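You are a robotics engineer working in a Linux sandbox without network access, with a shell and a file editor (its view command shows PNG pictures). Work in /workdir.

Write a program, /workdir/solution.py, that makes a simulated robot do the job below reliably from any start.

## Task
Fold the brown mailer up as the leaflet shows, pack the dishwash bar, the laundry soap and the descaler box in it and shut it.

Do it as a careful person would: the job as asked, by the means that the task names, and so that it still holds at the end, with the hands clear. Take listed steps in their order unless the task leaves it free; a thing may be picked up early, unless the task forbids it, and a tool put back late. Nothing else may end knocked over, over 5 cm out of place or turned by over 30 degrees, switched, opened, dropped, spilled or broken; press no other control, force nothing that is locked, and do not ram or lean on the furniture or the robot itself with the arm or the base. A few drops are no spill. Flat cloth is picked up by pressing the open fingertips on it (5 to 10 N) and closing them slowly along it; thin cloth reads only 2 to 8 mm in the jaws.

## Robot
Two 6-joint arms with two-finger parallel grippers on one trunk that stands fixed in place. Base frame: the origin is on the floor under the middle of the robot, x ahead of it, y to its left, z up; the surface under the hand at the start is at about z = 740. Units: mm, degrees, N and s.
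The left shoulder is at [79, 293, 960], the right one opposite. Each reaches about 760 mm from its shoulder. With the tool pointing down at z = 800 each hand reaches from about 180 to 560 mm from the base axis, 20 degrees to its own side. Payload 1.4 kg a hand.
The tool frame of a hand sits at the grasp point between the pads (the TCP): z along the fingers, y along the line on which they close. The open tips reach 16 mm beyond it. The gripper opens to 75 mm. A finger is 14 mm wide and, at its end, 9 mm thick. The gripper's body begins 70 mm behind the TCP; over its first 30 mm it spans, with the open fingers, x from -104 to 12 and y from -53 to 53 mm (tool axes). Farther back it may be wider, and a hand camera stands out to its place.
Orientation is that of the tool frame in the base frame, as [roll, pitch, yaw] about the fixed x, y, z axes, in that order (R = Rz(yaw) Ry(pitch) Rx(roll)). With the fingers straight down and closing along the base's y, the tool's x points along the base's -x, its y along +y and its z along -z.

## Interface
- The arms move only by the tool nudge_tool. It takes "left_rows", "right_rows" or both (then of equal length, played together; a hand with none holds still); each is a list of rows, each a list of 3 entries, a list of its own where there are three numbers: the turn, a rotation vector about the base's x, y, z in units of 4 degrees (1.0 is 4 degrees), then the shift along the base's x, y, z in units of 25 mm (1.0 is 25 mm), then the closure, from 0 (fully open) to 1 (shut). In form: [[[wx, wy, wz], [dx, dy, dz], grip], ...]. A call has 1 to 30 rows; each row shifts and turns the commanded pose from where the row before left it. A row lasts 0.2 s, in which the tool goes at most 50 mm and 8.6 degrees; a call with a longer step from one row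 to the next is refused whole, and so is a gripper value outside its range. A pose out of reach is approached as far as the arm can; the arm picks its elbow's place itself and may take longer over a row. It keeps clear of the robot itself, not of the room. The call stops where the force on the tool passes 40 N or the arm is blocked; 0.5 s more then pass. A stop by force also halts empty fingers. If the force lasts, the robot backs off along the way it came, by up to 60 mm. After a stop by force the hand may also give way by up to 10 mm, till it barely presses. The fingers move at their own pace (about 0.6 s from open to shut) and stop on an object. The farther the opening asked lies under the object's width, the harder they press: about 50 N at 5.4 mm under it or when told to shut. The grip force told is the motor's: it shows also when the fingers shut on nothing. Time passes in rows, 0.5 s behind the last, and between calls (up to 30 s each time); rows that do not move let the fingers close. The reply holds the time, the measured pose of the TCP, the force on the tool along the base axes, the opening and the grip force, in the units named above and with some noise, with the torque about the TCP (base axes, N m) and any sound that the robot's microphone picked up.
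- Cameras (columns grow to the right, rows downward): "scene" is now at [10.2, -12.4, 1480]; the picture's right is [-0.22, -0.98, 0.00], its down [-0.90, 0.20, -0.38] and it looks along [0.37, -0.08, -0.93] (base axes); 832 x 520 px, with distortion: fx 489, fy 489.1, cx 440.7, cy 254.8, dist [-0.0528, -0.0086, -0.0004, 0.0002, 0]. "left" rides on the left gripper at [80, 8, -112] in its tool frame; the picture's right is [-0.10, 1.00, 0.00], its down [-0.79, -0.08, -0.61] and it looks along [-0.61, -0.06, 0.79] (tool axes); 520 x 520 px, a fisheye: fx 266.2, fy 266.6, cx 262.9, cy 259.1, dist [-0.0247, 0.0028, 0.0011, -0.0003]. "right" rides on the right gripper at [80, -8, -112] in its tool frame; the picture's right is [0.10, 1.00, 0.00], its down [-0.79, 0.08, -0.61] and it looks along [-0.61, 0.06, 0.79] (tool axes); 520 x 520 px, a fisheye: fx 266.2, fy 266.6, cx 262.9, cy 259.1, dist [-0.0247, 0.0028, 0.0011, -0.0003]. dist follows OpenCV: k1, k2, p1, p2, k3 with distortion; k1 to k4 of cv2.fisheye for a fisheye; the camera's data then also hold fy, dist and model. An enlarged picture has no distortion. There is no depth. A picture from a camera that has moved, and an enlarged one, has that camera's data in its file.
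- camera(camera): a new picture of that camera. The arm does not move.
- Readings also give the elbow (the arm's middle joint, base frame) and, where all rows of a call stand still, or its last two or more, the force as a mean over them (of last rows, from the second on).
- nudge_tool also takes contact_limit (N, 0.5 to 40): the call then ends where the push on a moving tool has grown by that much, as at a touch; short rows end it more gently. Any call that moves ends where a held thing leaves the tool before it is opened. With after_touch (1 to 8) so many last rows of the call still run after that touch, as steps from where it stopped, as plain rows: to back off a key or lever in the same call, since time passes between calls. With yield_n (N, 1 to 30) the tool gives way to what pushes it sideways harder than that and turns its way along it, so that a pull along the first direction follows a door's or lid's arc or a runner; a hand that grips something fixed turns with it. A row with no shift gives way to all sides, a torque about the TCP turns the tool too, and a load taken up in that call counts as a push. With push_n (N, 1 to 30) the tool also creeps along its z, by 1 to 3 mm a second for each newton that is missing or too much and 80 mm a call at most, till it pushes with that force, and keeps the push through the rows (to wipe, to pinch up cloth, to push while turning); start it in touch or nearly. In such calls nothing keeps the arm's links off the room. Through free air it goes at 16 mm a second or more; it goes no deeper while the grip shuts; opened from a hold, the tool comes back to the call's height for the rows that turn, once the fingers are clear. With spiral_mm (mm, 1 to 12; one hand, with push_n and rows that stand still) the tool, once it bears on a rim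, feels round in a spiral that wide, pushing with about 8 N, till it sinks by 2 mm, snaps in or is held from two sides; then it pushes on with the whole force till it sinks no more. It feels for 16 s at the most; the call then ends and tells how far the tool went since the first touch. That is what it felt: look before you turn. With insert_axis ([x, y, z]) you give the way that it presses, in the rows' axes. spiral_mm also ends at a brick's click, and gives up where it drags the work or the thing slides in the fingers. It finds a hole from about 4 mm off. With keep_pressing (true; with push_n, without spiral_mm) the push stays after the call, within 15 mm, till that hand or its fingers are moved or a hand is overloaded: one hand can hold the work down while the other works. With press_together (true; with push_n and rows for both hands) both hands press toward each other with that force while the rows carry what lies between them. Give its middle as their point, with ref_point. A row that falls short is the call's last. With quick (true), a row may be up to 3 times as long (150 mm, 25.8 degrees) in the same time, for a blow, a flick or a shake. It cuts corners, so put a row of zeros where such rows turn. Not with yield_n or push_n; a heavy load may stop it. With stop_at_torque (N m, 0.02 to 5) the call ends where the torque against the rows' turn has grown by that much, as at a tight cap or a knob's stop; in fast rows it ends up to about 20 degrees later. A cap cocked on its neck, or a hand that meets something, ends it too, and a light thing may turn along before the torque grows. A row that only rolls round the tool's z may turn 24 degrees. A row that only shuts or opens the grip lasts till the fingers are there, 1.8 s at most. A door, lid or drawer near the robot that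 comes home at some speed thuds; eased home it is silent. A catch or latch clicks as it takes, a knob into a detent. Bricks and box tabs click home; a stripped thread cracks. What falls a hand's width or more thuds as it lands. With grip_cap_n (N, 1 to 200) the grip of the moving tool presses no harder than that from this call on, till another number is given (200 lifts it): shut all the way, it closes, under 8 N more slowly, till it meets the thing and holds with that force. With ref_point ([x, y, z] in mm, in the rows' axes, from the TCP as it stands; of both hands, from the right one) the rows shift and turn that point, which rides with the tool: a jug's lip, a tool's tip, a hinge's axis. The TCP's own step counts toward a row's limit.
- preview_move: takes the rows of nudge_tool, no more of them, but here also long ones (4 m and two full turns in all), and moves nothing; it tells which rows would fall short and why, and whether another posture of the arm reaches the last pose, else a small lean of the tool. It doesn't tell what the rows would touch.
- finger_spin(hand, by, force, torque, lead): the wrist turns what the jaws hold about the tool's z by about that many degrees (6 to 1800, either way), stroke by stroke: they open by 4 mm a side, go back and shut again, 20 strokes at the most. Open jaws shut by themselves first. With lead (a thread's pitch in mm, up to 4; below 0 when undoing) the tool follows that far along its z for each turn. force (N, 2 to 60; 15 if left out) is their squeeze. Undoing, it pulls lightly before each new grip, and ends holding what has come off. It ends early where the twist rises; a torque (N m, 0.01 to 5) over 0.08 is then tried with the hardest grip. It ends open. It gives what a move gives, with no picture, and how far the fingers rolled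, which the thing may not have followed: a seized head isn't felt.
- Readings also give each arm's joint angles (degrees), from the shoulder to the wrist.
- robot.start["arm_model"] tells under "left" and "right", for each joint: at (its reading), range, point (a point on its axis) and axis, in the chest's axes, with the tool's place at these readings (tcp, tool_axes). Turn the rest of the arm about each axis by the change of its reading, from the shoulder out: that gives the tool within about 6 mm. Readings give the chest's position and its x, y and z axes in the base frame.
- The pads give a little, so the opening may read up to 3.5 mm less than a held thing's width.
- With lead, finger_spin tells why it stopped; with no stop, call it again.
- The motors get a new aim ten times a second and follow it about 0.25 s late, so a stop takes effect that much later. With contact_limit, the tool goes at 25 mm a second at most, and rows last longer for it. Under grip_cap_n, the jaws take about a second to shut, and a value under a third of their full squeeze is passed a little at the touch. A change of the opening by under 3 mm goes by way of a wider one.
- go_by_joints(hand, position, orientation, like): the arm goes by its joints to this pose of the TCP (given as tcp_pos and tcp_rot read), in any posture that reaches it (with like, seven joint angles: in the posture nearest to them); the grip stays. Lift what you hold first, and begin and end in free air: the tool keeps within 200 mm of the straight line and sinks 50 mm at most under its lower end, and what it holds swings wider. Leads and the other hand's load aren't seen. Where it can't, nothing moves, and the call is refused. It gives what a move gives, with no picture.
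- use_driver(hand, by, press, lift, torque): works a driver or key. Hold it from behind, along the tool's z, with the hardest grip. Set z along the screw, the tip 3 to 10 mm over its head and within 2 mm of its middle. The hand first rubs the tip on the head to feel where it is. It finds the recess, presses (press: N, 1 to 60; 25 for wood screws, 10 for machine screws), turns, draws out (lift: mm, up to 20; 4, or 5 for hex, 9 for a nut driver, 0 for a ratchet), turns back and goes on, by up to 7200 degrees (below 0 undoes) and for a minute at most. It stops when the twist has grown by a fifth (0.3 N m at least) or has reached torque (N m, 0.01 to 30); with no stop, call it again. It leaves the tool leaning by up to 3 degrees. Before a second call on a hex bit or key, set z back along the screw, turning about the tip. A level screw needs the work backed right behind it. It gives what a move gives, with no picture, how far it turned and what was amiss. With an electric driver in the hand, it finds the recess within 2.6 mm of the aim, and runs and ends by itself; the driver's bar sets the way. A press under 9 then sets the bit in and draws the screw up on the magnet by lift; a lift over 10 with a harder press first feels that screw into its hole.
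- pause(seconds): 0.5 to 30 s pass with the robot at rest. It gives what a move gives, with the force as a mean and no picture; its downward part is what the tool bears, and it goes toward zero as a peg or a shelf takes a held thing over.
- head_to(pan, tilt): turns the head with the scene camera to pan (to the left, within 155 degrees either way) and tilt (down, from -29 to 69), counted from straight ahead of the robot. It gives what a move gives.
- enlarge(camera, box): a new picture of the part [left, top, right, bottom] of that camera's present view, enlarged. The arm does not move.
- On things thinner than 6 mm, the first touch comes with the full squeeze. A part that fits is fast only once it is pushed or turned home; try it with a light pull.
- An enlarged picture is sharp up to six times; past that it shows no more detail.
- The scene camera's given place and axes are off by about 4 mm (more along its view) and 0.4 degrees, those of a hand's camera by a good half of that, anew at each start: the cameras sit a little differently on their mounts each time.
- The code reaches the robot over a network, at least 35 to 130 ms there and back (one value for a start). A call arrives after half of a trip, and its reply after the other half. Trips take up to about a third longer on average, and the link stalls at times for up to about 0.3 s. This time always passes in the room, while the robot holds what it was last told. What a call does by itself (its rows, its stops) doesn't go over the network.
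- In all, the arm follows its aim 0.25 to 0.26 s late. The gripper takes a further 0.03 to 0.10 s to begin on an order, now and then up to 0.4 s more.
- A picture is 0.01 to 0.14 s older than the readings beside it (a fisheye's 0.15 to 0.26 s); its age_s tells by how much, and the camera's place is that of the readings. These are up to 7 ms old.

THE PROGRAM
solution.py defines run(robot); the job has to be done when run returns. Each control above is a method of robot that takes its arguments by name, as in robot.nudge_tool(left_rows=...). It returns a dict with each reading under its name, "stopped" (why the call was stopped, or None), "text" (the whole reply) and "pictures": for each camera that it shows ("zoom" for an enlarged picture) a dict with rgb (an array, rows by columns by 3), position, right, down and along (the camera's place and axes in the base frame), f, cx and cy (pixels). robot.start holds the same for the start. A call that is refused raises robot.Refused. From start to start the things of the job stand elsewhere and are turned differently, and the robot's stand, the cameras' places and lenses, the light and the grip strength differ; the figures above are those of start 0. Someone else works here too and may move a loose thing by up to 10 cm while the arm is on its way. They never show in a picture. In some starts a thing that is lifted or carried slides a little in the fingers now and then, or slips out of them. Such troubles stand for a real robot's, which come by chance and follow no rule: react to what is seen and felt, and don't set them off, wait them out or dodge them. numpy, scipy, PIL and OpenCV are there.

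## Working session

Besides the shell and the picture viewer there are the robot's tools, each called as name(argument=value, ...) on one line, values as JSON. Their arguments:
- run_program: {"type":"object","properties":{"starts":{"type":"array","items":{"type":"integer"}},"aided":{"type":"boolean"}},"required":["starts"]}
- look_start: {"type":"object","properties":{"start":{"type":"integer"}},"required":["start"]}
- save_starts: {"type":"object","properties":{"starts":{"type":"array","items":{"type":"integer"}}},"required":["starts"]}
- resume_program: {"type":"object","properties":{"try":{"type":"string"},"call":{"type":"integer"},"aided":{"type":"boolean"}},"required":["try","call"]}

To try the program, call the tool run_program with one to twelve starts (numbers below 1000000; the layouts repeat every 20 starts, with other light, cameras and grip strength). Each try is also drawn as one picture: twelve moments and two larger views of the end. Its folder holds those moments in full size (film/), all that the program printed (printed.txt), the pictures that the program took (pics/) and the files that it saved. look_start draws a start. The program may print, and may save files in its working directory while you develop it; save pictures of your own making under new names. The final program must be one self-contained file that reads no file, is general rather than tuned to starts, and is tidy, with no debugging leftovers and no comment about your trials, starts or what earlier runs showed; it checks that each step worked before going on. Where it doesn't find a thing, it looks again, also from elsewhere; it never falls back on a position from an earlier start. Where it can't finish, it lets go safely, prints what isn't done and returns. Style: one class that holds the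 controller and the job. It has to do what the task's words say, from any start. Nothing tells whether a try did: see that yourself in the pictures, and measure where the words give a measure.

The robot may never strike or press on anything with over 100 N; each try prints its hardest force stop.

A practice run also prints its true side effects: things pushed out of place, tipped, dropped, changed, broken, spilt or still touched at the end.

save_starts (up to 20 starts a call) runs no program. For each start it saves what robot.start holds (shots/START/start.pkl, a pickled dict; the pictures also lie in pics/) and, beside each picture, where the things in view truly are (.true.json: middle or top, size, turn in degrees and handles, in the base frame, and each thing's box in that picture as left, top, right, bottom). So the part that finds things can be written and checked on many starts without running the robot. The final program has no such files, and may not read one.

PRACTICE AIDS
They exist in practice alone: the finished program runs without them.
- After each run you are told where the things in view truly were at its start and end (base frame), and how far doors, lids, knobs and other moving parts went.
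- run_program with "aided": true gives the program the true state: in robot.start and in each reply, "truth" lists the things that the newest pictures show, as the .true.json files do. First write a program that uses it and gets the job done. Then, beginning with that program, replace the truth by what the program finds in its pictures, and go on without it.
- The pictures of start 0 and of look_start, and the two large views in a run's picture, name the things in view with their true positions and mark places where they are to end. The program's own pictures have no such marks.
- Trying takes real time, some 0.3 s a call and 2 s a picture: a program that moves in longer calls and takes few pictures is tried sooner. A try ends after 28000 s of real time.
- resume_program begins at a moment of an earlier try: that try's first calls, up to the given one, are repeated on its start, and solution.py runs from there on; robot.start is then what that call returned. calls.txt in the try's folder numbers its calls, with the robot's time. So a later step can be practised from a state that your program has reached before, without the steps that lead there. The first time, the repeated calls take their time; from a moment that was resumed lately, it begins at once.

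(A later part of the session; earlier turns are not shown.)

```bash
cd /workdir && cat src/b_ctrl.py
```

```text
class MailerPacker:
    """Controller and job.

    One Kalman filter holds the joint offsets of both arms, the scene camera's error and the
    mailer's place. Each hand works in the mailer's frame as its own camera saw that last.
    """

    SLOT = {"left": slice(0, 6), "right": slice(6, 12), "scene": slice(12, 18), "mailer": slice(18, 21)}

    def __init__(self, robot):
        self.robot = robot
        self.reading = robot.start
        self.chest = np.array(robot.start["chest position"], float)
        self.state = np.zeros(21)
        self.covariance = np.diag(np.array([2.0] * 12 + [4, 4, 6, 0.4, 0.4, 0.4] + [50, 50, 20])**2)
        self.angles = {}
        self.products, self.packed = {}, []
        self.clicks = 0
        self.aim = {hand: self.read_pose(hand) for hand in HANDS}
        self.grip = {hand: 0.0 for hand in HANDS}
        self.frame, self.mount = {}, {}
        self.tip_shift = {hand: np.zeros(3) for hand in HANDS}
        for hand in HANDS:
            view, (axes, place) = as_view(robot.start["pictures"][hand]), self.aim[hand]
            self.mount[hand] = (axes.T @ view["axes"], axes.T @ (view["position"] - place))

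    # Kinematics. A pose is (axes, place); "read" poses are the motors', the others are true.

    def read_pose(self, hand):
        return (Rotation.from_euler("xyz", self.reading[f"{hand}_tcp_rot"], degrees=True).as_matrix(),
                np.array(self.reading[f"{hand}_tcp_pos"], float))

    def forward(self, hand, joints):
        """The tool's pose at these joint angles, and the Jacobian of its tips (per degree)."""
        model = self.robot.start["arm_model"][hand]
        axes, shift, points, directions = np.eye(3), self.chest, [], []
        for index, angle in zip(JOINTS, joints):
            point, axis = np.array(model["point"][index]), model["axis"][index]
            points.append(axes @ point + shift)
            directions.append(axes @ axis)
            rotation = turn(axis, angle - model["at"][index])
            axes, shift = axes @ rotation, shift + axes @ (point - rotation @ point)
        pose = (axes @ np.array(model["tool_axes"]).T, axes @ model["tcp"] + shift)
        lever = pose[1] + pose[0] @ TIP - np.array(points)
        return pose, np.vstack([np.radians(np.cross(directions, lever)).T, np.array(directions).T])

    def inverse(self, hand, pose, margin=0.0, offsets=0.0):
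        """Joint angles for a pose, kept that far inside their ranges, and how far they miss it."""
        low, high = np.array(self.robot.start["arm_model"][hand]["range"], float)[JOINTS].T + offsets
        joints = np.array(self.reading[f"{hand}_joint angles"], float)[JOINTS]
        joints[2] = max(joints[2], 45)
        weight = np.array([1, 1, 1, 3.5, 3.5, 3.5])
        for _ in range(40):
            (axes, place), jacobian = self.forward(hand, joints)
            miss = weight * np.r_[pose[1] + pose[0] @ TIP - place - axes @ TIP, turn_vector(pose[0] @ axes.T)]
            if np.linalg.norm(miss) < 0.03:
                break
            jacobian = jacobian * weight[:, None]
            step = np.linalg.solve(jacobian.T @ jacobian + 0.01 * np.eye(6), jacobian.T @ miss)
            joints = joints + step * min(1, 30 / np.abs(step).max())
            joints[5] = (joints[5] + 180) % 360 - 180
            joints[:5] = np.clip(joints, low + margin, high - margin)[:5]
        return joints, np.linalg.norm(miss) + max(0, abs(joints[5]) - high[5] + margin)

    def offset_pose(self, hand, pose, sense, force=None):
        """A read pose made true (sense 1), or the aim for a true pose and a force on the tips (-1)."""
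        joints, _ = self.inverse(hand, pose)
        (axes, place), jacobian = self.forward(hand, joints)
        joints = joints + sense * self.state[self.SLOT[hand]]
        if force is not None:
            joints += np.degrees(np.degrees(jacobian[:3].T @ force) / 1000 / STIFFNESS)
        (new_axes, new_place), _ = self.forward(hand, joints)
        return Rotation.from_matrix(new_axes @ axes.T @ pose[0]).as_matrix(), pose[1] + new_place - place

    def mailer_pose(self):
        x, y, yaw = self.state[self.SLOT["mailer"]]
        return turn(UP, yaw), np.array([x, y, TABLE_Z])

    def to_base(self, hand, tips, axes):
        """The tool's pose in the base frame for its tips' place and axes in the mailer's frame."""
        frame_axes, origin = self.frame.get(hand) or self.mailer_pose()
        return frame_axes @ axes, frame_axes @ (np.asarray(tips, float) - axes @ TIP) + origin

    def where(self, hand, pose=None):
        """The place of the fingertips and the tool's axes in the mailer's frame."""
        frame_axes, origin = self.frame.get(hand) or self.mailer_pose()
        axes, place = self.offset_pose(hand, pose or self.read_pose(hand), 1)
        return frame_axes.T @ (place + axes @ TIP - origin), frame_axes.T @ axes

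    def aimed(self, hand):
        """Where the fingertips would be in the mailer's frame if nothing held them back."""
        return self.where(hand, self.aim[hand])[0]

    def lag(self, hand):
        return self.where(hand)[0] - self.aimed(hand)

    def reaches(self, hand, tips, axes):
        joints, miss = self.inverse(hand, self.to_base(hand, tips, axes), margin=6, offsets=self.state[self.SLOT[hand]])
        return miss < 0.5 and joints[2] - self.state[self.SLOT[hand]][2] > 36

    def from_shoulder(self, hand, tips):
        frame_axes, origin = self.frame.get(hand) or self.mailer_pose()
        return tips - frame_axes.T @ (self.robot.start["arm_model"][hand]["point"][0] + self.chest - origin)

    def lean_for(self, hand, ways, along=None):
        """The least lean, away from the shoulder or along a line, with which a hand reaches all these Ways."""
        outward = self.from_shoulder(hand, np.mean([way[0] for way in ways], 0))
        if along is not None:
            outward = along * np.sign(along @ outward)
        for degrees in range(0, 55, 5):
            lean = turn(np.cross(outward, UP), degrees)
            if all(self.reaches(hand, way[0], lean @ way[1]) for way in ways):
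                return lean
        raise RuntimeError(f"the {hand} hand does not reach its work")

    def leaning(self, hand, places, axes, along=None):
        return self.lean_for(hand, [(place, axes) for place in places], along) @ axes

    # Motion

    def send(self, poses, step=45.0, restarts=4, moving=None, **options):
        """Plays read poses (hand -> list of (axes, place, grip)) as rows; False if that is stopped.

        The way is taken up again where the robot halts only because card has slid out of the jaws,
        or because of a jolt on the hand that holds the mailer down.
        """
        rows, stages, moving = {hand: [] for hand in poses}, [], moving or list(poses)
        for index, stage in enumerate(zip(*poses.values())):
            legs = {}
            for hand, (axes, place, grip) in zip(poses, stage):
                legs[hand] = (turn_vector(axes @ self.aim[hand][0].T), place - self.aim[hand][1], self.grip[hand], grip)
                self.aim[hand], self.grip[hand] = (axes, place), grip
            n = max(max(np.linalg.norm(w) / min(8.0, step / 3), np.linalg.norm(d) / step) for w, d, _, _ in legs.values())
            n = max(1, int(np.ceil(n)))
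            stages += [index] * n
            for hand, (w, d, old, new) in legs.items():
                rows[hand] += [[(w / 4 / n).tolist(), (d / 25 / n).tolist(), float(old + (new - old) * (k + 1) / n)]
                               for k in range(n)]
        for first in range(0, len(stages), 30):
            self.reading = self.robot.nudge_tool(
                **{f"{hand}_rows": rows[hand][first:first + 30] for hand in rows}, **options)
            self.clicks += self.reading["text"].count("click")
            if self.reading["stopped"]:
                resting = {hand: [(*self.aim[hand], self.grip[hand])] for hand in HANDS if hand not in poses}
                self.aim = {hand: self.read_pose(hand) for hand in HANDS}
                halt = re.search(r"row (\d+) \((\w+) hand\)", self.reading["stopped"])
                if not (halt and restarts and (halt[2] not in moving or "left the tool" in self.reading["stopped"])):
                    return False
                row = first + int(halt[1]) - 1
                self.grip.update({hand: rows[hand][row][2] for hand in rows})
                ahead = {hand: [(*self.aim[hand], self.grip[hand])] + poses[hand][stages[row]:] for hand in poses}
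                stay = {hand: pose * (stages[-1] - stages[row] + 2) for hand, pose in resting.items()}
                return self.send({**ahead, **stay}, min(step, 20), restarts - 1, moving, **options)
            short = [hand for hand in rows if f"{hand} hand out of reach" in self.reading["text"]]
            if short:
                self.aim.update({hand: self.read_pose(hand) for hand in short})
                return False
        return True

    def move(self, paths, step=45.0, **options):
        """Moves hands together along paths of Way points in the mailer's frame."""
        poses = {}
        for hand, path in paths.items():
            poses[hand], grip = [], self.grip[hand]
            for way in (Way(*point) for point in path):
                grip = grip if way.grip is None else way.grip
                push = None if way.force is None else self.mailer_pose()[0] @ way.force
                poses[hand].append((*self.offset_pose(hand, self.to_base(hand, way.tips, way.axes), -1, push), grip))
        return self.send(poses, step, **options)

    def go(self, hand, *path, **options):
        """Moves one hand, and gives the job up if it does not get through."""
        if not self.move({hand: path}, **options):
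            raise RuntimeError(f"the {hand} hand was stopped on its way")

    def go_both(self, paths, **options):
        if not self.move(paths, **options):
            raise RuntimeError("the hands were stopped on their way")

    def follow(self, hand, ways, together=1, step=25, near=9.0, counted=(1, 1, 0)):
        """Moves along Ways, so many at a time, and makes up for what the soft joints fall short."""
        extra = np.zeros(3)
        for first in range(0, len(ways), together):
            part = ways[first:first + together]
            for _ in range(3):
                self.go(hand, *(way._replace(tips=way.tips + extra) for way in part), step=step)
                miss = (part[-1].tips - self.where(hand)[0]) * counted; self.note('follow %s' % miss.round(), hand)
                extra, part = np.clip(extra + 0.6 * miss, -18, 18), part[-1:]
                if np.linalg.norm(miss) < near:
                    break
            if np.linalg.norm(miss) > max(near, 7):
                raise RuntimeError(f"the {hand} hand is held back")

    def press(self, hand, force, seconds=1.0, direction=-UP):
        """Has the robot push with this force for a while, and works out how far its aim has crept."""
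        axis = self.mailer_pose()[0] @ direction / np.linalg.norm(direction)
        rows = [[[0, 0, 0], [0, 0, 0], self.grip[hand]]] * round(5 * seconds)
        self.reading = self.robot.nudge_tool(**{f"{hand}_rows": rows}, push_n=force, insert_axis=axis.tolist())
        if self.reading["stopped"]:
            self.aim = {hand: self.read_pose(hand) for hand in HANDS}
            raise RuntimeError(f"the {hand} hand was stopped while it pressed")
        joints = self.inverse(hand, self.read_pose(hand))[0]
        along = np.linalg.solve(self.forward(hand, joints)[1], np.r_[axis, 0, 0, 0])
        stiffness = along * STIFFNESS * np.radians(1)**2 * 1000
        creep = (force - stiffness @ (self.inverse(hand, self.aim[hand])[0] - joints)) / (stiffness @ along)
        self.aim[hand] = (self.aim[hand][0], self.aim[hand][1] + creep * axis); self.note('press %.1f'%creep, hand)

    def touch_down(self, hand, place, axes, depth=15.0):
        """Lowers the tips onto the surface expected at a place; gives the height at which they rest."""
        pose = self.to_base(hand, place, axes)
        give = (self.offset_pose(hand, pose, 0, UP)[1] - pose[1])[2]
        step = float(np.clip(14 * give, 1.5, 4.0))
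        free = self.reading[f"{hand}_contact_force"][2]
        for aim in np.arange(min(2.5, 5 - 2 * step), -depth, -step):
            self.go(hand, (np.asarray(place) + aim * UP, axes), step=12)
            height = self.where(hand)[0][2]
            if height > place[2] + aim + 2.2 or self.reading[f"{hand}_contact_force"][2] > free + 6:
                return height
        return place[2]

    def rise(self, hand, height):
        """Takes a hand straight up into free air, where it is known to stand at its aim."""
        tips, axes = self.where(hand)
        if tips[2] < height - 5:
            tips[2] = height
            self.go(hand, (tips, self.leaning(hand, [tips], axes)))
        if np.linalg.norm(self.lag(hand)) > 3:
            self.aim[hand] = self.read_pose(hand)

    def travel(self, hand, tips, axes, grip=None, height=110):
        """Takes a hand to a place over the work, turning it the way that its joints can."""
        self.rise(hand, height)
        here, end = self.where(hand)[0], np.array([*tips[:2], max(tips[2], height)])
        high = self.leaning(hand, [end], axes) if tips[2] < height else axes
        first, last = (self.inverse(hand, pose)[0] for pose in (self.read_pose(hand), self.to_base(hand, end, high)))
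        frame_axes = (self.frame.get(hand) or self.mailer_pose())[0]
        turned = [(here + f * (end - here), frame_axes.T @ self.forward(hand, first + f * (last - first))[0][0], grip)
                  for f in (0.33, 0.67) if np.abs(last - first).max() > 50]
        self.go(hand, *turned, (end, high, grip), *([(tips, axes)] if tips[2] < height else []))

    # Sight

    def view_of(self, camera, picture=None):
        """A picture with its camera's true pose, a pivot, and how the filter's state moves it."""
        view = as_view(picture or self.robot.camera(camera=camera)["pictures"][camera])
        if camera == "scene":
            error = self.state[self.SLOT["scene"]]
            view["position"] = view["position"] + error[:3]
            view["axes"] = turn_by(error[3:]) @ view["axes"]
            view["pivot"], view["jacobian"] = view["position"], np.eye(6)
            return view
        mount_axes, mount_place = self.mount[camera]
        axes = view["axes"] @ mount_axes.T
        view["read"] = (axes, view["position"] - axes @ mount_place)
        axes, place = self.offset_pose(camera, view["read"], 1)
        view["tool"] = (axes, place)
        view["axes"], view["position"] = axes @ mount_axes, place + axes @ (mount_place - self.tip_shift[camera])
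        view["pivot"] = place + axes @ TIP
        view["jacobian"] = self.forward(camera, self.inverse(camera, view["read"])[0])[1]
        return view

    def enlarged(self, camera, view, points, border):
        """An enlarged view that takes in these points of the base frame."""
        pixels = project(view, points)
        size = np.array(view["light"].shape[::-1])
        middle = (pixels.min(0) + pixels.max(0)) / 2
        half = size * min(0.5, ((np.ptp(pixels, axis=0) / 2 + border) / size).max())
        middle = np.clip(middle, half, size - half)
        box = [int(v) for v in (*(middle - half), *(middle + half))]
        return self.robot.enlarge(camera=camera, box=box)["pictures"]["zoom"]

    def absorb(self, camera, view, slack, loose=None, others=()):
        """Fits the mailer to a view and updates the filter.

        Slack is how far it may have slid, loose how far creases may have turned, and others
        lists further sets of crease angles that are worth a try.
        """
        pose = self.mailer_pose()
        covariance = self.covariance.copy()
        covariance[self.SLOT["mailer"], self.SLOT["mailer"]] += np.diag([slack, slack, slack / 3])**2
        effect = np.zeros((6, 21))
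        effect[:, self.SLOT[camera]] = -view["jacobian"]
        effect[:, self.SLOT["mailer"]] = np.array(
            [[1, 0, 0, 0, 0, 0], [0, 1, 0, 0, 0, 0], [*np.radians(np.cross(UP, view["pivot"] - pose[1])), *UP]]).T
        own = [0.3] * 3 + [0.05] * 3 if camera == "scene" else [1.8] * 3 + [0.35] * 3
        spread = effect @ covariance @ effect.T + np.diag(own)**2
        loose = {**{name: 2.5 for name, angle in self.angles.items() if angle}, **(loose or {})}
        best = {"found": 0, "share": 0.0, "angles": self.angles}
        for other in ({}, *others):
            for reaches in ((12, 8, 5, 3, 3, 3), (36, 26, 18, 12, 8, 5, 3, 3)):
                fit = fit_outline(view, pose, {**best["angles"], **other}, view["pivot"], spread, loose, reaches)
                best = max(best, fit, key=lambda f: f["found"] * f["share"])
                if best["share"] > 0.85:
                    break
        if best["found"] < 35 or best["share"] < 0.55:
            return None
        gain = covariance @ effect.T @ np.linalg.inv(spread)
        self.state = self.state + gain @ best["change"]
        self.covariance = covariance + gain @ (best["spread"] - spread) @ gain.T
        self.angles = best["angles"]
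        self.frame = {}
        if camera != "scene":
            axes, place = self.offset_pose(camera, view["read"], 1)
            rotation = axes @ view["tool"][0].T
            self.frame[camera] = (rotation @ best["pose"][0], rotation @ (best["pose"][1] - view["tool"][1]) + place)
        return best

    def survey(self, span=130, twist=40):
        """Searches the scene camera's picture for the mailer."""
        view = self.view_of("scene")
        axes, origin = search_outline(view, self.mailer_pose(), self.angles, span, twist)
        before = self.state.copy()
        self.state[self.SLOT["mailer"]] = [*origin[:2], np.degrees(np.arctan2(axes[1, 0], axes[0, 0]))]
        fit = self.absorb("scene", view, 15)
        if fit is None:
            self.state = before
        return view if fit else None

    def inspect(self, *others):
        """Measures all creases with both hands out of the way; others are states that may have come about."""
        self.park(*HANDS)
        loose = {name: 7.0 for angles in (self.angles, *others) for name, angle in angles.items() if angle}
        view = self.view_of("scene")
        for slack, enough in ((15, 0.7), (5, 0.55)):
            axes, origin = self.mailer_pose()
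            rim = np.vstack([RIMS[name][0] @ a.T + o for name, (a, o) in panel_frames(self.angles).items()])
            close = self.view_of("scene", self.enlarged("scene", view, rim @ axes.T + origin, 22))
            fit = self.absorb("scene", close, slack, loose, others)
            if fit and fit["share"] > enough:
                return
            self.survey()
        raise RuntimeError("the mailer is not seen as it should be")

    def look(self, hand, slack=4.0, loose=None):
        """Finds the mailer with a hand's camera, if need be with the scene camera's help."""
        place = self.mailer_pose()[1]
        fit = self.absorb(hand, self.view_of(hand), slack, loose)
        if fit is None:
            self.survey()
            fit = self.absorb(hand, self.view_of(hand), 10, loose)
        if fit is None:
            raise RuntimeError("the mailer is not seen as it should be")
        if np.linalg.norm(self.mailer_pose()[1] - place) > 15 + 2.5 * slack:
            raise RuntimeError("the mailer has moved")

    def find_fingertips(self, hand, view):
        """Measures where the open fingertips are in the hand's camera; False if they don't show."""
        axes, place = view["tool"]
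        corners = [place + axes @ (TIP_CORNER + [0, y, 0]) for y in (-38, 38)]
        close = as_view(self.enlarged(hand, view, corners, 26))
        axes, place = view["read"]
        pixels = [fingertip_pixel(close, place + axes @ (TIP_CORNER + [0, y, 0]), axes[:, 2]) for y in (-38, 38)]
        if any(pixel is None for pixel in pixels):
            return False
        a, b = rays(close, pixels) @ axes
        middle = (a + b) / np.linalg.norm(a + b)
        shift = self.mount[hand][1] + middle * 38 / np.tan(np.arccos(a @ b) / 2) - TIP_CORNER
        if np.linalg.norm(shift) > 12:
            return False
        self.tip_shift[hand] = shift
        return True
```

```bash
cd /workdir && sed -n 1,260p src/c_job.py
```

```text
    # Getting ready

    def park(self, *hands):
        """Takes hands up and out to their own sides, clear of the scene camera's view."""
        poses = {}
        for hand in hands:
            if self.aim[hand][1][2] < 900:
                self.rise(hand, 150)
            rest = (np.diag([-1.0, 1, -1]), np.array([270.0, -SIDE[hand] * 480, 1000]))
            first, last = (self.inverse(hand, pose)[0] for pose in (self.aim[hand], rest))
            poses[hand] = []
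            for share in (0.2, 0.45, 0.7, 1):
                axes, place = self.forward(hand, first + share * (last - first))[0]
                place[2] = max(place[2], min(self.aim[hand][1][2] + 150 * share, 960))
                poses[hand].append((Rotation.from_matrix(axes).as_matrix(), place, self.grip[hand]))
        self.send(poses)

    def get_clear(self):
        """Lets go of any card and backs both hands out of the work."""
        for hand in HANDS:
            tips, axes = self.where(hand)
            width = self.reading[f"{hand}_gripper_width"]
            grip = max(0.0, 0.7 - width / 75) if 0.8 < width < 20 else self.grip[hand]
            if np.linalg.norm(tips) < 400:
                self.move({hand: [(tips, axes), (tips, axes, grip)]})
                self.move({hand: [(tips - 60 * axes[:, 2], axes)]}, step=25)

    def find_mailer(self):
        for pan, tilt in ((-8, 60), (-25, 56), (12, 56)):
            self.reading = self.robot.head_to(pan=pan, tilt=tilt)
            self.state[self.SLOT["mailer"]] = [330, -140, -90]
            if self.survey(span=240, twist=60):
                return
        raise RuntimeError("the flat mailer is not found")

    def calibrate(self, hand):
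        """Looks at the flat blank from several postures, which gives the arm's joint offsets."""
        s = SIDE[hand]
        measured = False
        for tips, spin, lean in (((50 * s, 110, 120), 0, 10), ((120 * s, 150, 80), 45 * s, 15), ((90 * s, 90, 90), -35 * s, 0)):
            square = turn(UP, -90 - self.state[20])
            tips = square @ tips
            while np.linalg.norm(self.from_shoulder(hand, tips)[:2]) > 590:
                tips -= 0.02 * self.from_shoulder(hand, tips) * [1, 1, 0]
            self.go(hand, (tips, self.leaning(hand, [tips], square @ attitude(spin, lean)), 0.0))
            view = self.view_of(hand)
            if not measured and self.find_fingertips(hand, view):
                measured = True
                view = self.view_of(hand)
            if self.absorb(hand, view, 0.3) is None:
                self.look(hand, slack=40)
        self.park(hand)

    def get_ready(self):
        self.park(*HANDS)
        self.find_mailer()
        for name in PRODUCTS:
            self.seek_product(name)
        self.calibrate("right")
        self.calibrate("left")

    def stand_aside(self, hand, y=100, far=190, height=150):
        place = np.array([far * SIDE[hand], y, 150])
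        self.travel(hand, place, self.leaning(hand, [place], attitude()), height=height)

    # Holding and sliding

    def hold_down(self, hand, place, axes, force=16.0, height=110, against=(0, 0)):
        """Pins the card to the table with the shut fingertips, leaning against a push that is to come."""
        spot = np.array([*place, 3.0])
        axes = self.leaning(hand, [spot, spot + height * UP], axes)
        self.travel(hand, spot + 14 * UP, axes, 1.0, height)
        spot[2] = self.touch_down(hand, spot, axes)
        if spot[2] > 14:
            raise RuntimeError("something is in the way of the hand that is to hold the mailer")
        self.go(hand, Way(spot, axes, force=0.9 * force * (0.27 * np.array([*against, 0]) - UP)), step=12)
        self.press(hand, force)

    def slide_blank(self):
        """Slides the flat blank under both hands' fingertips to where both reach its lid."""
        target = self.clear_of_tray(*CREASING_PLACE)
        for _ in range(5):
            x, y, yaw = target - self.state[self.SLOT["mailer"]]
            if np.hypot(x, y) < 18 and abs(yaw) < 7:
                return
            x, y, yaw = np.array([x, y, yaw]) / max(1, np.hypot(x, y) / 90, abs(yaw) / 40)
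            self.frame = {}
            shift = self.mailer_pose()[0].T @ [x, y, 0]
            square = turn(UP, -90 - self.state[20])
            spots = {hand: np.array([SIDE[hand] * 135, 98, 3.0]) for hand in HANDS}
            ways = {hand: [turn(UP, yaw * f) @ spots[hand] + shift * f for f in np.linspace(0, 1, 5)] for hand in HANDS}
            axes = {hand: self.leaning(hand, ways[hand] + [ways[hand][k] + 70 * UP for k in (0, -1)], square @ attitude()) for hand in HANDS}
            for hand in HANDS:
                self.travel(hand, spots[hand] + 70 * UP, axes[hand], 1.0, 70)
            self.look("right")
            self.go_both({hand: [(spots[hand] + 12 * UP, axes[hand])] for hand in HANDS})
            extra = {hand: (self.touch_down(hand, spots[hand], axes[hand]) - 3) * UP for hand in HANDS}
            for part in (slice(0, 4), slice(4, 5), slice(4, 5)):
                self.move({hand: [Way(p + extra[hand], axes[hand], force=-6 * UP) for p in ways[hand][part]] for hand in HANDS}, step=12)
                for hand in HANDS:
                    extra[hand] += np.clip(ways[hand][part][-1] - self.where(hand)[0], -12, 12) * [0.7, 0.7, 0]
            ends = {hand: self.where(hand)[0] for hand in HANDS}
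            self.move({hand: [(ends[hand] + z * UP, axes[hand]) for z in (0, 10, 70)] for hand in HANDS}, step=25)
            across = ends["right"] - ends["left"]
            yaw = np.degrees(np.arctan2(across[1], across[0]))
            middle = (ends["right"] + ends["left"]) / 2 - turn(UP, yaw) @ [0, 98, 0]
            self.state[self.SLOT["mailer"]] += [*(self.mailer_pose()[0] @ middle)[:2], yaw]
            self.look("right", slack=15)

    def clear_of_tray(self, x, yaw, room=0.0):
        """The place at this x and yaw, as near the middle as may be, that leaves the blank room on its left."""
        rim = (np.vstack([polygon for polygon, _, _ in RIMS.values()]) - [room, 0, 0]) @ turn(UP, yaw).T
        for y in range(-80, -300, -5):
            if all(np.hypot(*(rim + [x, y, 0] - place)[:, :2].T).min() > 82 for place, _ in self.products.values()):
                break
        return x, y, yaw

    # Folding

    def lift_edge(self, hand, name, at, length, axes, force):
        """Lifts a flap's free edge to some 30 degrees with the outer pad of the open gripper.

        A lying flap is bent up by friction alone, a little at a time: what stays of each bend
        lets the pad get a deeper hold. The force is what the crease takes at the edge.
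        """
        root, out, up = hinge(name, at, self.angles)
        edge = root + length * out
        level = self.leaning(hand, [edge - 30 * out + 70 * UP, edge - 65 * out + 30 * UP], axes, np.cross(UP, out))
        bends, misses, caught = 0, 0, False
        while misses < 7:
            if not caught:
                tool = turn(np.cross(UP, out), (1.5, 0, 3)[misses % 3]) @ level
                squeeze = -out * (1.6 * force + 7 + 0.5 * misses)
                self.travel(hand, pad_way(edge + 7 * out + 50 * UP, tool, -out, 75).tips, tool, 0.0, 80)
                self.look(hand, loose={name: 5})
                edge = root + length * out - 1.5 * UP
                beside = pad_way(edge + 7 * out, tool, -out, 75).tips
                self.go(hand, (beside + 8 * UP, tool))
                edge[2] += self.touch_down(hand, beside, tool) - beside[2]
            path = [pad_way(edge + 7 * out + UP, tool, -out, 75)] if caught else []
            self.go(hand, *path, *(pad_way(edge, tool, -out, 75, squeeze - press * UP) for press in (4, 4, 3)), step=10); self.note('lift sq',hand)
            angles = np.array([0.2, 0.6, 1]) * (21 if bends == 0 else 27)
            points = [edge + length * (swing(out, up, angle)[0] - out) for angle in angles]
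            path = [pad_way(point, tool, -out, 75, squeeze) for point in points]
            self.go(hand, *path, step=25); self.note('lift',hand)
            caught = self.lag(hand) @ out > 0.4 * (self.aimed(hand) - path[-1].tips) @ -out
            bends, misses = bends + caught, misses + (not caught)
            if bends > 2:
                return tool
            away = [*(edge + 7 * out)[:2], points[-1][2]] if caught else points[-1] + 30 * UP
            self.go(hand, pad_way(away, tool, -out, 75), step=20)
        raise RuntimeError(f"the {name} could not be lifted")

    def press_over(self, hand, name, at, length, tool, force, first, last, hold):
        """Pushes a raised flap on with the outer pad, which at first reaches hold mm below its edge."""
        root, out, up = hinge(name, at, self.angles)
        end = root - length * out
        leant = self.leaning(hand, [end, end + 70 * UP], turn(np.cross(UP, out), 20) @ tool)

        def way(angle):
            direction, onward = swing(out, up, angle)
            point = root + direction * length - np.interp(angle, [first, 75], [hold, 11]) * (UP if angle < 90 else direction)
            point[2] += np.interp(angle, [100, 178], [0, 3])
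            share = np.interp(angle, [45, 80], [0, 1])
            axes = turn_by(turn_vector(leant @ tool.T) * np.interp(angle, [45, 120], [0, 1])) @ tool
            opening = np.interp(angle, [35, 75, 135, 165], [75, 42, 34, 22])
            return pad_way(point, axes, -out, opening, force * (share * onward - (1 - share) * 2 * out))

        self.go(hand, *map(way, np.linspace(first, last, 2 + (last - first) // 13)), step=12); self.note(name, *HANDS)

    def let_flap_go(self, hand, name, at):
        root, out, _ = hinge(name, at, self.angles)
        tips, axes = self.where(hand)
        clear = root + 30 * out + 85 * UP
        self.go(hand, (tips + 5 * out + 20 * UP, axes), (clear, self.leaning(hand, [clear], axes)), step=25)
        self.rise(hand, 85)

    def crease_wing(self, hand):
        """Presses a wing over flat, from where it springs back to about square."""
        s, name = SIDE[hand], f"{hand} wing"
        self.slide_blank()
        self.stand_aside(hand)
        self.hold_down(OTHER[hand], (-52 * s, 180), attitude(0, 10, 90 - 90 * s), against=(s, 0))
        self.press_over(hand, name, 205, 53, self.lift_edge(hand, name, 205, 53, attitude(), 3), 3, 58, 170, 8)
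        self.press(hand, 6)
        self.let_flap_go(hand, name, 205)
        self.angles[name] = 90.0

    def take_wing(self):
        """Grasps the right wing next to the lid; gives the tips' place and the tool's axes."""
        lid_axes, lid_origin = panel_frames(self.angles)["lid"]
        grasp = lid_origin + lid_axes @ [98, 158, 9]
        axes = self.leaning("right", [grasp, grasp + 70 * UP], attitude(0, 15 - grasp[2] / 6, 270), np.array([0, 1, 0]))
        self.travel("right", grasp + 70 * UP, axes, 0.2, grasp[2] + 70)
        self.look("right")
        lid_axes, lid_origin = panel_frames(self.angles)["lid"]
        grasp = lid_origin + lid_axes @ [98, 158, 9]
        self.go("right", (grasp, axes))
        self.go("right", (grasp, axes, 1.0))
        if self.reading["right_gripper_width"] < 0.8:
            raise RuntimeError("the wing is not in the jaws")
        return self.where("right")[0], axes

    def leave_wing(self, slack):
        self.go("right", (*self.where("right"), 0.6))
        self.rise("right", 170)
        self.look("right", slack=slack, loose={"back": 8, "lid": 10, "left back ear": 8, "right back ear": 8})

    def raise_back_wall(self):
        """Draws the lid forward by its right wing, so that the back wall folds up under it."""
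        self.stand_aside("right")
        self.hold_down("left", (25, 15), attitude(-180, 30, 0), force=20, height=90, against=(0, 1))
        tips, axes = self.take_wing()
        root, out, up = hinge("back", 98, {})
        lever = tips - root - 63 * out

        def way(angle, y=0.0, z=0.0):
            rotation = turn([1, 0, 0], np.interp(angle, [0, 30, 110, 150], [0, 12, 15, 34]))
            return Way(root + 63 * swing(out, up, angle)[0] + rotation @ lever, rotation @ axes, None, np.array([0, y, z]))

        def crease():
            tips, held = self.where("right")
            return tips - held @ axes.T @ lever - root

        angle, share, tries = 0, 1.0, 0
        while angle < 108:
            aim = min(angle + 17, 122)
            pull = [np.interp(aim, [0, 30, 60, 100, 125], part) for part in ([0, -4, -8, -10, -6], [6, 6, 4, 0, -8])]
            self.go("right", way(aim, *share * np.array(pull)), step=15)
            before, angle = angle, np.degrees(np.arctan2(crease()[2], crease()[1]))
            share = min(share + 0.15, 1.6) if angle < before + 8 else max(share - 0.1, 1.0)
            tries += 1
            if tries > 14:
                raise RuntimeError("the back wall does not fold")
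        self.go("right", way(angle, -3, -13), step=15); self.note('z','right')
        self.go("left", ([-10, -10, 60], attitude(-180, 30, 0)), ([-100, -20, 150], attitude(-150, 30, 0))); self.note('z','right')
        self.go("right", way(124, -4, -12), way(133, -3, -11), step=15); self.note('z','right')
        self.press("right", 21, 6, np.array([0, -0.3, -1]))
        _, y, z = crease()
        angle = 180 - np.degrees(np.arcsin(np.clip(z / 63, 0.3, 1)))
        root[1] += y - 63 * heading(angle)[0]
        self.go("right", *map(way, np.linspace(angle, 86, 6), (-2, -2, -2, -1, 0, 0), (-6, -3, -1, 0, 0, 0)), step=15); self.note('rest %d'%angle,'right')
        self.angles.update({"back": 78.0, "lid": -78.0, "left back ear": -12.0, "right back ear": -12.0})
        self.leave_wing(8)

    def drag_to_work_place(self):
        """Drags the blank by its wing to where the hands have room at its front and sides."""
        target = self.clear_of_tray(*WORK_PLACE, 5)
        for _ in range(3):
            x, y, yaw = target - self.state[self.SLOT["mailer"]]
            if abs(x) < 10 and abs(y) < 15 and abs(yaw) < 6:
                return
            tips, axes = self.take_wing()
            shift = self.mailer_pose()[0].T @ [x, y, 0]
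            ends = [(turn(UP, yaw * f) @ tips + shift * f - 3 * UP, turn(UP, yaw * f) @ axes) for f in (0.33, 0.67, 1)]
            self.go("right", *ends, step=25)
            self.go("right", (2 * ends[-1][0] - self.where("right")[0] + 3 * UP, ends[-1][1]))
            self.state[self.SLOT["mailer"]], self.frame = target, {}; self.note('carry','right')
            self.leave_wing(12)
```

```bash
cd /workdir && sed -n 261,494p src/c_job.py
```

```text
    def start_front_wall(self):
        """Pins the front wall and lifts the floor off the table, which leaves the wall at a slant."""
        self.drag_to_work_place()
        self.stand_aside("left", -70, 250)
        tips, axes = self.take_wing()
        pin = np.array([-60, -90])
        self.travel("left", [*pin, 80], self.leaning("left", [[*pin, 3], [*pin, 80]], attitude(-90, 10, 0)), 1.0, 80)
        self.look("left")
        self.hold_down("left", pin, attitude(-90, 10, 0), force=18, height=80)
        front, back = hinge("front", 98, {})[0], hinge("back", 98, {})[0]
        wall = hinge("lid", 98, self.angles)[0] - back

        def way(angle, pull=3):
            floor, link, tool = (turn([1, 0, 0], share * angle) for share in (1, 0.85, 0.45))
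            return Way(front + floor @ (back - front) + link @ wall + tool @ (tips - back - wall), tool @ axes,
                       None, pull * link @ wall / 63)

        self.go("right", *map(way, np.linspace(11, 66, 6)), step=20); self.note('floor', *HANDS)
        self.reading = self.robot.pause(seconds=5)
        self.go("right", way(52, 1), way(40, 1), step=20); self.note('floor', *HANDS)
        place, held = self.where("left")
        self.go("left", (place + [0, -5, 60], held), (place + [-90, -5, 80], held), step=25)
        self.go("right", way(20, 0), way(0, 0), step=20)
        self.angles["front"] = 35.0
        self.leave_wing(8); self.note('floor', 'right')

    def raise_front_wall(self):
        """Presses the slanting front wall over, nearly in line with the pin."""
        self.hold_down("right", (32, 18), attitude(42, 20, 178), force=17, height=140, against=(0, -1))
        root, out, up = hinge("front", -65, self.angles)
        tool = attitude(-90, 30, 0)

        def beside():
            return pad_way(root + 62.3 * swing(out, up, self.angles["front"])[0] + 10 * out - 18 * UP, tool, -out, 75).tips

        self.travel("left", beside() + 60 * UP, tool, 0.0, 75)
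        self.look("left", loose={"front": 8})
        self.go("left", (beside(), tool))
        self.press_over("left", "front", -65, 62.3, tool, 4.5, int(self.angles["front"]), 138, 18)
        self.press("left", 12, 1.6, np.array([0, 0.3, -1]))
        low = self.where("left")[0][2] - 2.5
        for _ in range(8):
            self.go("left", (self.aimed("left") + [0, 0.6, -2], self.where("left", self.aim["left"])[1])); self.note('fp', 'left')
            if self.where("left")[0][2] < low or self.reading["left_contact_force"][2] > 22:
                break
        self.reading = self.robot.pause(seconds=5)
        self.let_flap_go("left", "front", -65)
        self.angles.update({"front": 87.0, "left front ear": -18.0, "right front ear": -18.0})

    def fold_ear(self, hand, end):
        """Pushes an ear of a standing wall far round, from where it springs back to about square."""
        name, s = f"{hand} {end} ear", SIDE[hand]
        sense = 1 if end == "back" else -1
        spins = [-18 * s, -32 * s, -62 * s] if end == "back" else [-55 * s, 0, 20 * s]
        self.stand_aside(hand, 0, 230)
        self.hold_down(OTHER[hand], (-55 * s, -32), attitude(0, 20, 90 - 80 * s), force=18, height=140)
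        lean = np.eye(3)

        def way(angle, gap, force=0, height=None):
            root, out, up = hinge(name, 95 * sense, self.angles)
            direction, onward = swing(out, up, angle)
            axes = lean @ attitude(np.interp(angle, [0, 90, 152], spins), 7 + 7 * sense, 90 + 35 * s)
            tips = root + 42 * direction - (gap + max(0, -20 * axes[:, 2] @ onward)) * onward
            return Way(np.array([*tips[:2], height or tips[2]]), axes, 1.0, force * onward)

        first, gap = min(self.angles.get(name, 0), 40) - 5, 24 if end == "back" else 38
        lean = self.lean_for(hand, [way(first, gap + 5, 0, 100), way(first, gap + 5), way(90, 9), way(165, 9)])
        self.travel(hand, *way(first, gap, 0, 100)[:3], 100)
        self.look(hand, loose={end: 8, name: 8})
        self.go(hand, way(first, gap), way(first, 15, 1.5), step=25)
        self.follow(hand, [way(angle, 9, 1.5) for angle in np.linspace(first, 155, 13)[1:]], 2); self.note(name, hand)
        self.reading = self.robot.pause(seconds=8)
        self.go(hand, way(135, 9), way(105, 9), step=25)
        self.rise(hand, 100)
        self.angles[name] = 90.0; self.note(name,hand)

    def grasp(self, hand, tips, axes, what):
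        """Lowers the open fingers over card and shuts them; gives the place of their tips."""
        self.go(hand, (tips, axes))
        self.go(hand, (tips, axes, 1.0)); self.note('grasp', hand)
        if self.reading[f"{hand}_gripper_width"] < 0.8:
            raise RuntimeError(f"the {what} is not in the jaws")
        return self.where(hand)[0]

    def wedge_way(self, hand, angle, force=1.0, radius=None):
        """The shut fingers under a side flap that stands at this angle."""
        root, out, up = hinge(f"{hand} outer", -25, {})
        direction, onward = swing(out, up, angle)
        tips = root + (radius or np.interp(angle, [5, 45], [122, 112])) * direction - 4 * onward
        return Way(tips, attitude(-20 * SIDE[hand], np.interp(angle, [20, 60], [35, 25]), 90 + 90 * SIDE[hand]), 1.0, force * onward)

    def leave_flap(self, hand):
        self.go(hand, *(self.wedge_way(hand, angle, 0) for angle in (60, 40, 25)), self.wedge_way(hand, 20, 0, 160), step=25)
        self.rise(hand, 130)
        self.angles.update({f"{hand} outer": 40.0, f"{hand} top": 5.0, f"{hand} inner": 2.0})

    def stand_first_side(self):
        """Tips the mailer by its front wall, to get a finger under the right flap, and bends that up."""
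        self.travel("right", *self.wedge_way("right", 25, 0, 170)[:3])
        front, back = hinge("front", -60, {})[0], hinge("back", -60, {})[0]
        tips, axes = self.hold_front_wall(-60)
        slant = self.angles["front"]
        tilt, upright = turn([1, 0, 0], -15), turn([1, 0, 0], slant - 93)
        self.go("left", (back + tilt @ (tips - back), tilt @ axes), step=20); self.note('tilt', 'left')
        self.go("right", self.wedge_way("right", 4, 0, 152), self.wedge_way("right", 5), step=25); self.note('under', 'right')
        self.go_both({"left": [(tips, axes), Way(tips, axes, None, -5 * UP)],
                      "right": [self.wedge_way("right", angle) for angle in (11, 22)]}, step=20); self.note('set', *HANDS)
        self.go("right", *(self.wedge_way("right", angle) for angle in (35, 50, 65, 80, 88)), step=25); self.note('up', *HANDS)
        self.go("left", Way(front + upright @ (tips - front), upright @ axes, None, -8 * UP), step=15); self.note('upright', *HANDS)
        self.reading = self.robot.pause(seconds=4)
        self.go("left", (tips + 0.6 * (front + upright @ (tips - front) - tips), turn([1, 0, 0], slant - 87) @ axes))
        self.leave_flap("right")
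        self.let_go("left"); self.note('rel', 'right')
        self.angles["front"] = 85.0

    def take_box(self):
        """Grasps the finished right wall; gives the tips' place and the tool's axes."""
        place, axes = np.array([105, -20, 32.0]), attitude(0, 10)
        self.travel("right", place + 60 * UP, axes, 0.5, 90)
        self.look("right")
        return self.grasp("right", place, axes, "right wall"), axes

    def carry_box(self, tips, axes, target, tilt=0.0):
        """Drags the box by its right wall to a place, its left side raised by tilt; gives the hold's new place."""
        x, y, yaw = np.array(target) - self.state[self.SLOT["mailer"]]
        shift, foot, raised = self.mailer_pose()[0].T @ [x, y, 0], np.array([110, 0, 0]), turn([0, 1, 0], tilt)
        ways = [(turn(UP, yaw * f) @ (foot + raised @ (tips - foot)) + shift * f, turn(UP, yaw * f) @ raised @ axes)
                for f in (0, 0.33, 0.67, 1)]
        self.go("right", *ways, step=25)
        missed = (self.where("right")[0] - ways[-1][0]) * [1, 1, 0]
        self.state[self.SLOT["mailer"]] = np.array(target) + self.mailer_pose()[0] @ missed
        self.frame = {}
        return foot + raised.T @ (self.where("right")[0] - foot)

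    def stand_second_side(self):
        """Takes the box to the packing place with the left flap in the air, and bends that up."""
        self.stand_aside("left", 0, 300)
        tips, axes = self.take_box()
        tips = self.carry_box(tips, axes, PACKING_PLACE, 9); self.note('carried', 'right')
        self.travel("left", *self.wedge_way("left", 14, 0, 160)[:3])
        self.go("left", self.wedge_way("left", 18), step=25); self.note('under', 'left')
        self.go_both({"right": [(tips, axes), Way(tips, axes, None, -8 * UP)],
                      "left": [self.wedge_way("left", angle) for angle in (24, 30)]}, step=20); self.note('set', *HANDS)
        self.go("left", *(self.wedge_way("left", angle) for angle in (45, 60, 75, 88)), step=25); self.note('up', *HANDS)
        self.reading = self.robot.pause(seconds=3)
        self.leave_flap("left")
        self.let_go("right")

    def hold_wall(self, hand, end):
        """Grasps an ear of a wall and sets it on the floor, which holds that wall upright."""
        name, sense = f"{hand} {end} ear", 1 if end == "back" else -1

        def place(angle):
            root, out, up = hinge(name, 102 * sense, {**self.angles, end: angle})
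            return root + 40 * swing(out, up, self.angles[name])[0]

        axes = attitude(0, 10)
        ways = [(place(75), axes), (place(75) + 60 * UP, axes), (place(92) - 6 * UP, turn([sense, 0, 0], 20) @ axes)]
        axes = self.lean_for(hand, ways, np.array([0, 1, 0])) @ axes
        self.travel(hand, place(75) + 60 * UP, axes, 0.4, 100)
        self.look(hand, loose={end: 8, name: 8})
        slant = self.angles[end]
        tips = self.grasp(hand, place(slant), axes, name) - place(slant)
        self.go(hand, *(Way(tips + place(min(angle, 92)), turn([sense, 0, 0], angle - slant) @ axes, None, -force * UP)
                        for angle, force in (((slant + 92) / 2, 4), (96, 10), (96, 15))), step=15); self.note('held', hand)
        self.angles[end] = 92.0

    def let_go(self, hand, grip=0.5, height=100):
        self.go(hand, self.where(hand))
        self.go(hand, (*self.where(hand), grip))
        self.rise(hand, height)

    def roll_side(self, hand):
        """Rolls the inner wall over the ears, and pinches its foot over the slots."""
        root, out, up = hinge(f"{hand} outer", -22, self.angles)
        top = root + 63 * up - 4 * out

        def way(point, lean, opening, force=None):
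            ahead = np.interp((point - root) @ out, [20, 100], [12, 0])
            return pad_way(point, turn(np.cross(UP, out), lean) @ attitude(0, ahead), out, opening, force)

        self.travel(hand, *way(root + 130 * out + 130 * up, 15, 75)[:3], 130)
        self.look(hand, slack=8, loose={f"{hand} outer": 8})
        self.go(hand, way(root + 126 * out + 50 * up, 15, 75))
        path = [way(root + 116 * swing(out, up, a)[0] + 7 * out, 15, 75, -2 * out) for a in range(30, 91, 15)]
        for a in range(105, 166, 15):
            direction, onward = swing(out, up, a)
            point = top + 48 * direction - 5 * onward
            path.append(way(point, 15, float(np.clip((root - point) @ out + 16, 12, 75)), 3 * onward))
        self.go(hand, *path, step=20); self.note('b165', hand)
        self.go(hand, way(root - 42 * out + 68 * up, 20, 58, -3 * UP), step=12); self.note('w', hand)
        for inward, height, lean, force in ((38, 66, 20, 3), (28, 62, 20, 5), (24, 55, 15, 6), (21, 46, 8, 6), (22, 30, 0, 3), (26, 14, 0, 0)):
            self.go(hand, way(root - inward * out + height * up, lean, inward + 2, -force * UP - 5 * out), step=10); self.note('w%d' % height, hand)
        self.go(hand, way(root - 8 * out + 14 * up, 0, 10, -2 * out)._replace(grip=1.0)); self.note('pinch', hand)
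        if not 6 < self.reading[f"{hand}_gripper_width"] < 12:
            raise RuntimeError(f"the {hand} wall does not close")
        self.angles.update({f"{hand} outer": 90.0, f"{hand} top": 80.0, f"{hand} inner": 100.0})

    def lock_side(self, hand):
        """Wrings the top of the pinched wall inward: that drags the inner wall down until its tabs click."""
        inward, clicks = np.array([0, -SIDE[hand], 0]), self.clicks
        tips, axes = self.where(hand)[0] * [1, 1, 0] + 53 * UP, attitude()
        corner = tips + [4.5 * SIDE[hand], 0, 13]

        def way(lean, grip, force=None):
            return Way(corner + turn(inward, lean) @ (tips - corner), turn(inward, lean) @ axes, grip, force)

        self.go(hand, (*self.where(hand), 0.84), way(0, 0.84), step=25); self.note('up', hand)
        for first in (0, -10, -10, 0, -10):
            self.go(hand, way(first, None))
            self.go(hand, way(first, 1.0)); self.note('shut', hand)
            self.go(hand, *(way(lean, 1.0, -8 * UP) for lean in range(first + 6, 27, 6)), step=9); self.note('wrung', hand)
            self.go(hand, self.where(hand), (*self.where(hand), 0.72), way(8, 0.75))
            if self.clicks > clicks:
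                return
        raise RuntimeError(f"the tabs of the {hand} wall do not click")

    def finish_first_side(self):
        self.hold_wall("left", "back")
        self.roll_side("right")
        self.lock_side("right")
        self.rise("right", 100)
        self.let_go("left")
        self.angles["back"] = 87.0

    def finish_second_side(self):
        tips, axes = self.take_box()
        self.go("right", Way(tips, axes, None, -8 * UP))
        self.roll_side("left")
        self.let_go("right")
        self.stand_aside("right", 0, 230)
        self.lock_side("left")
        self.rise("left", 100)
```

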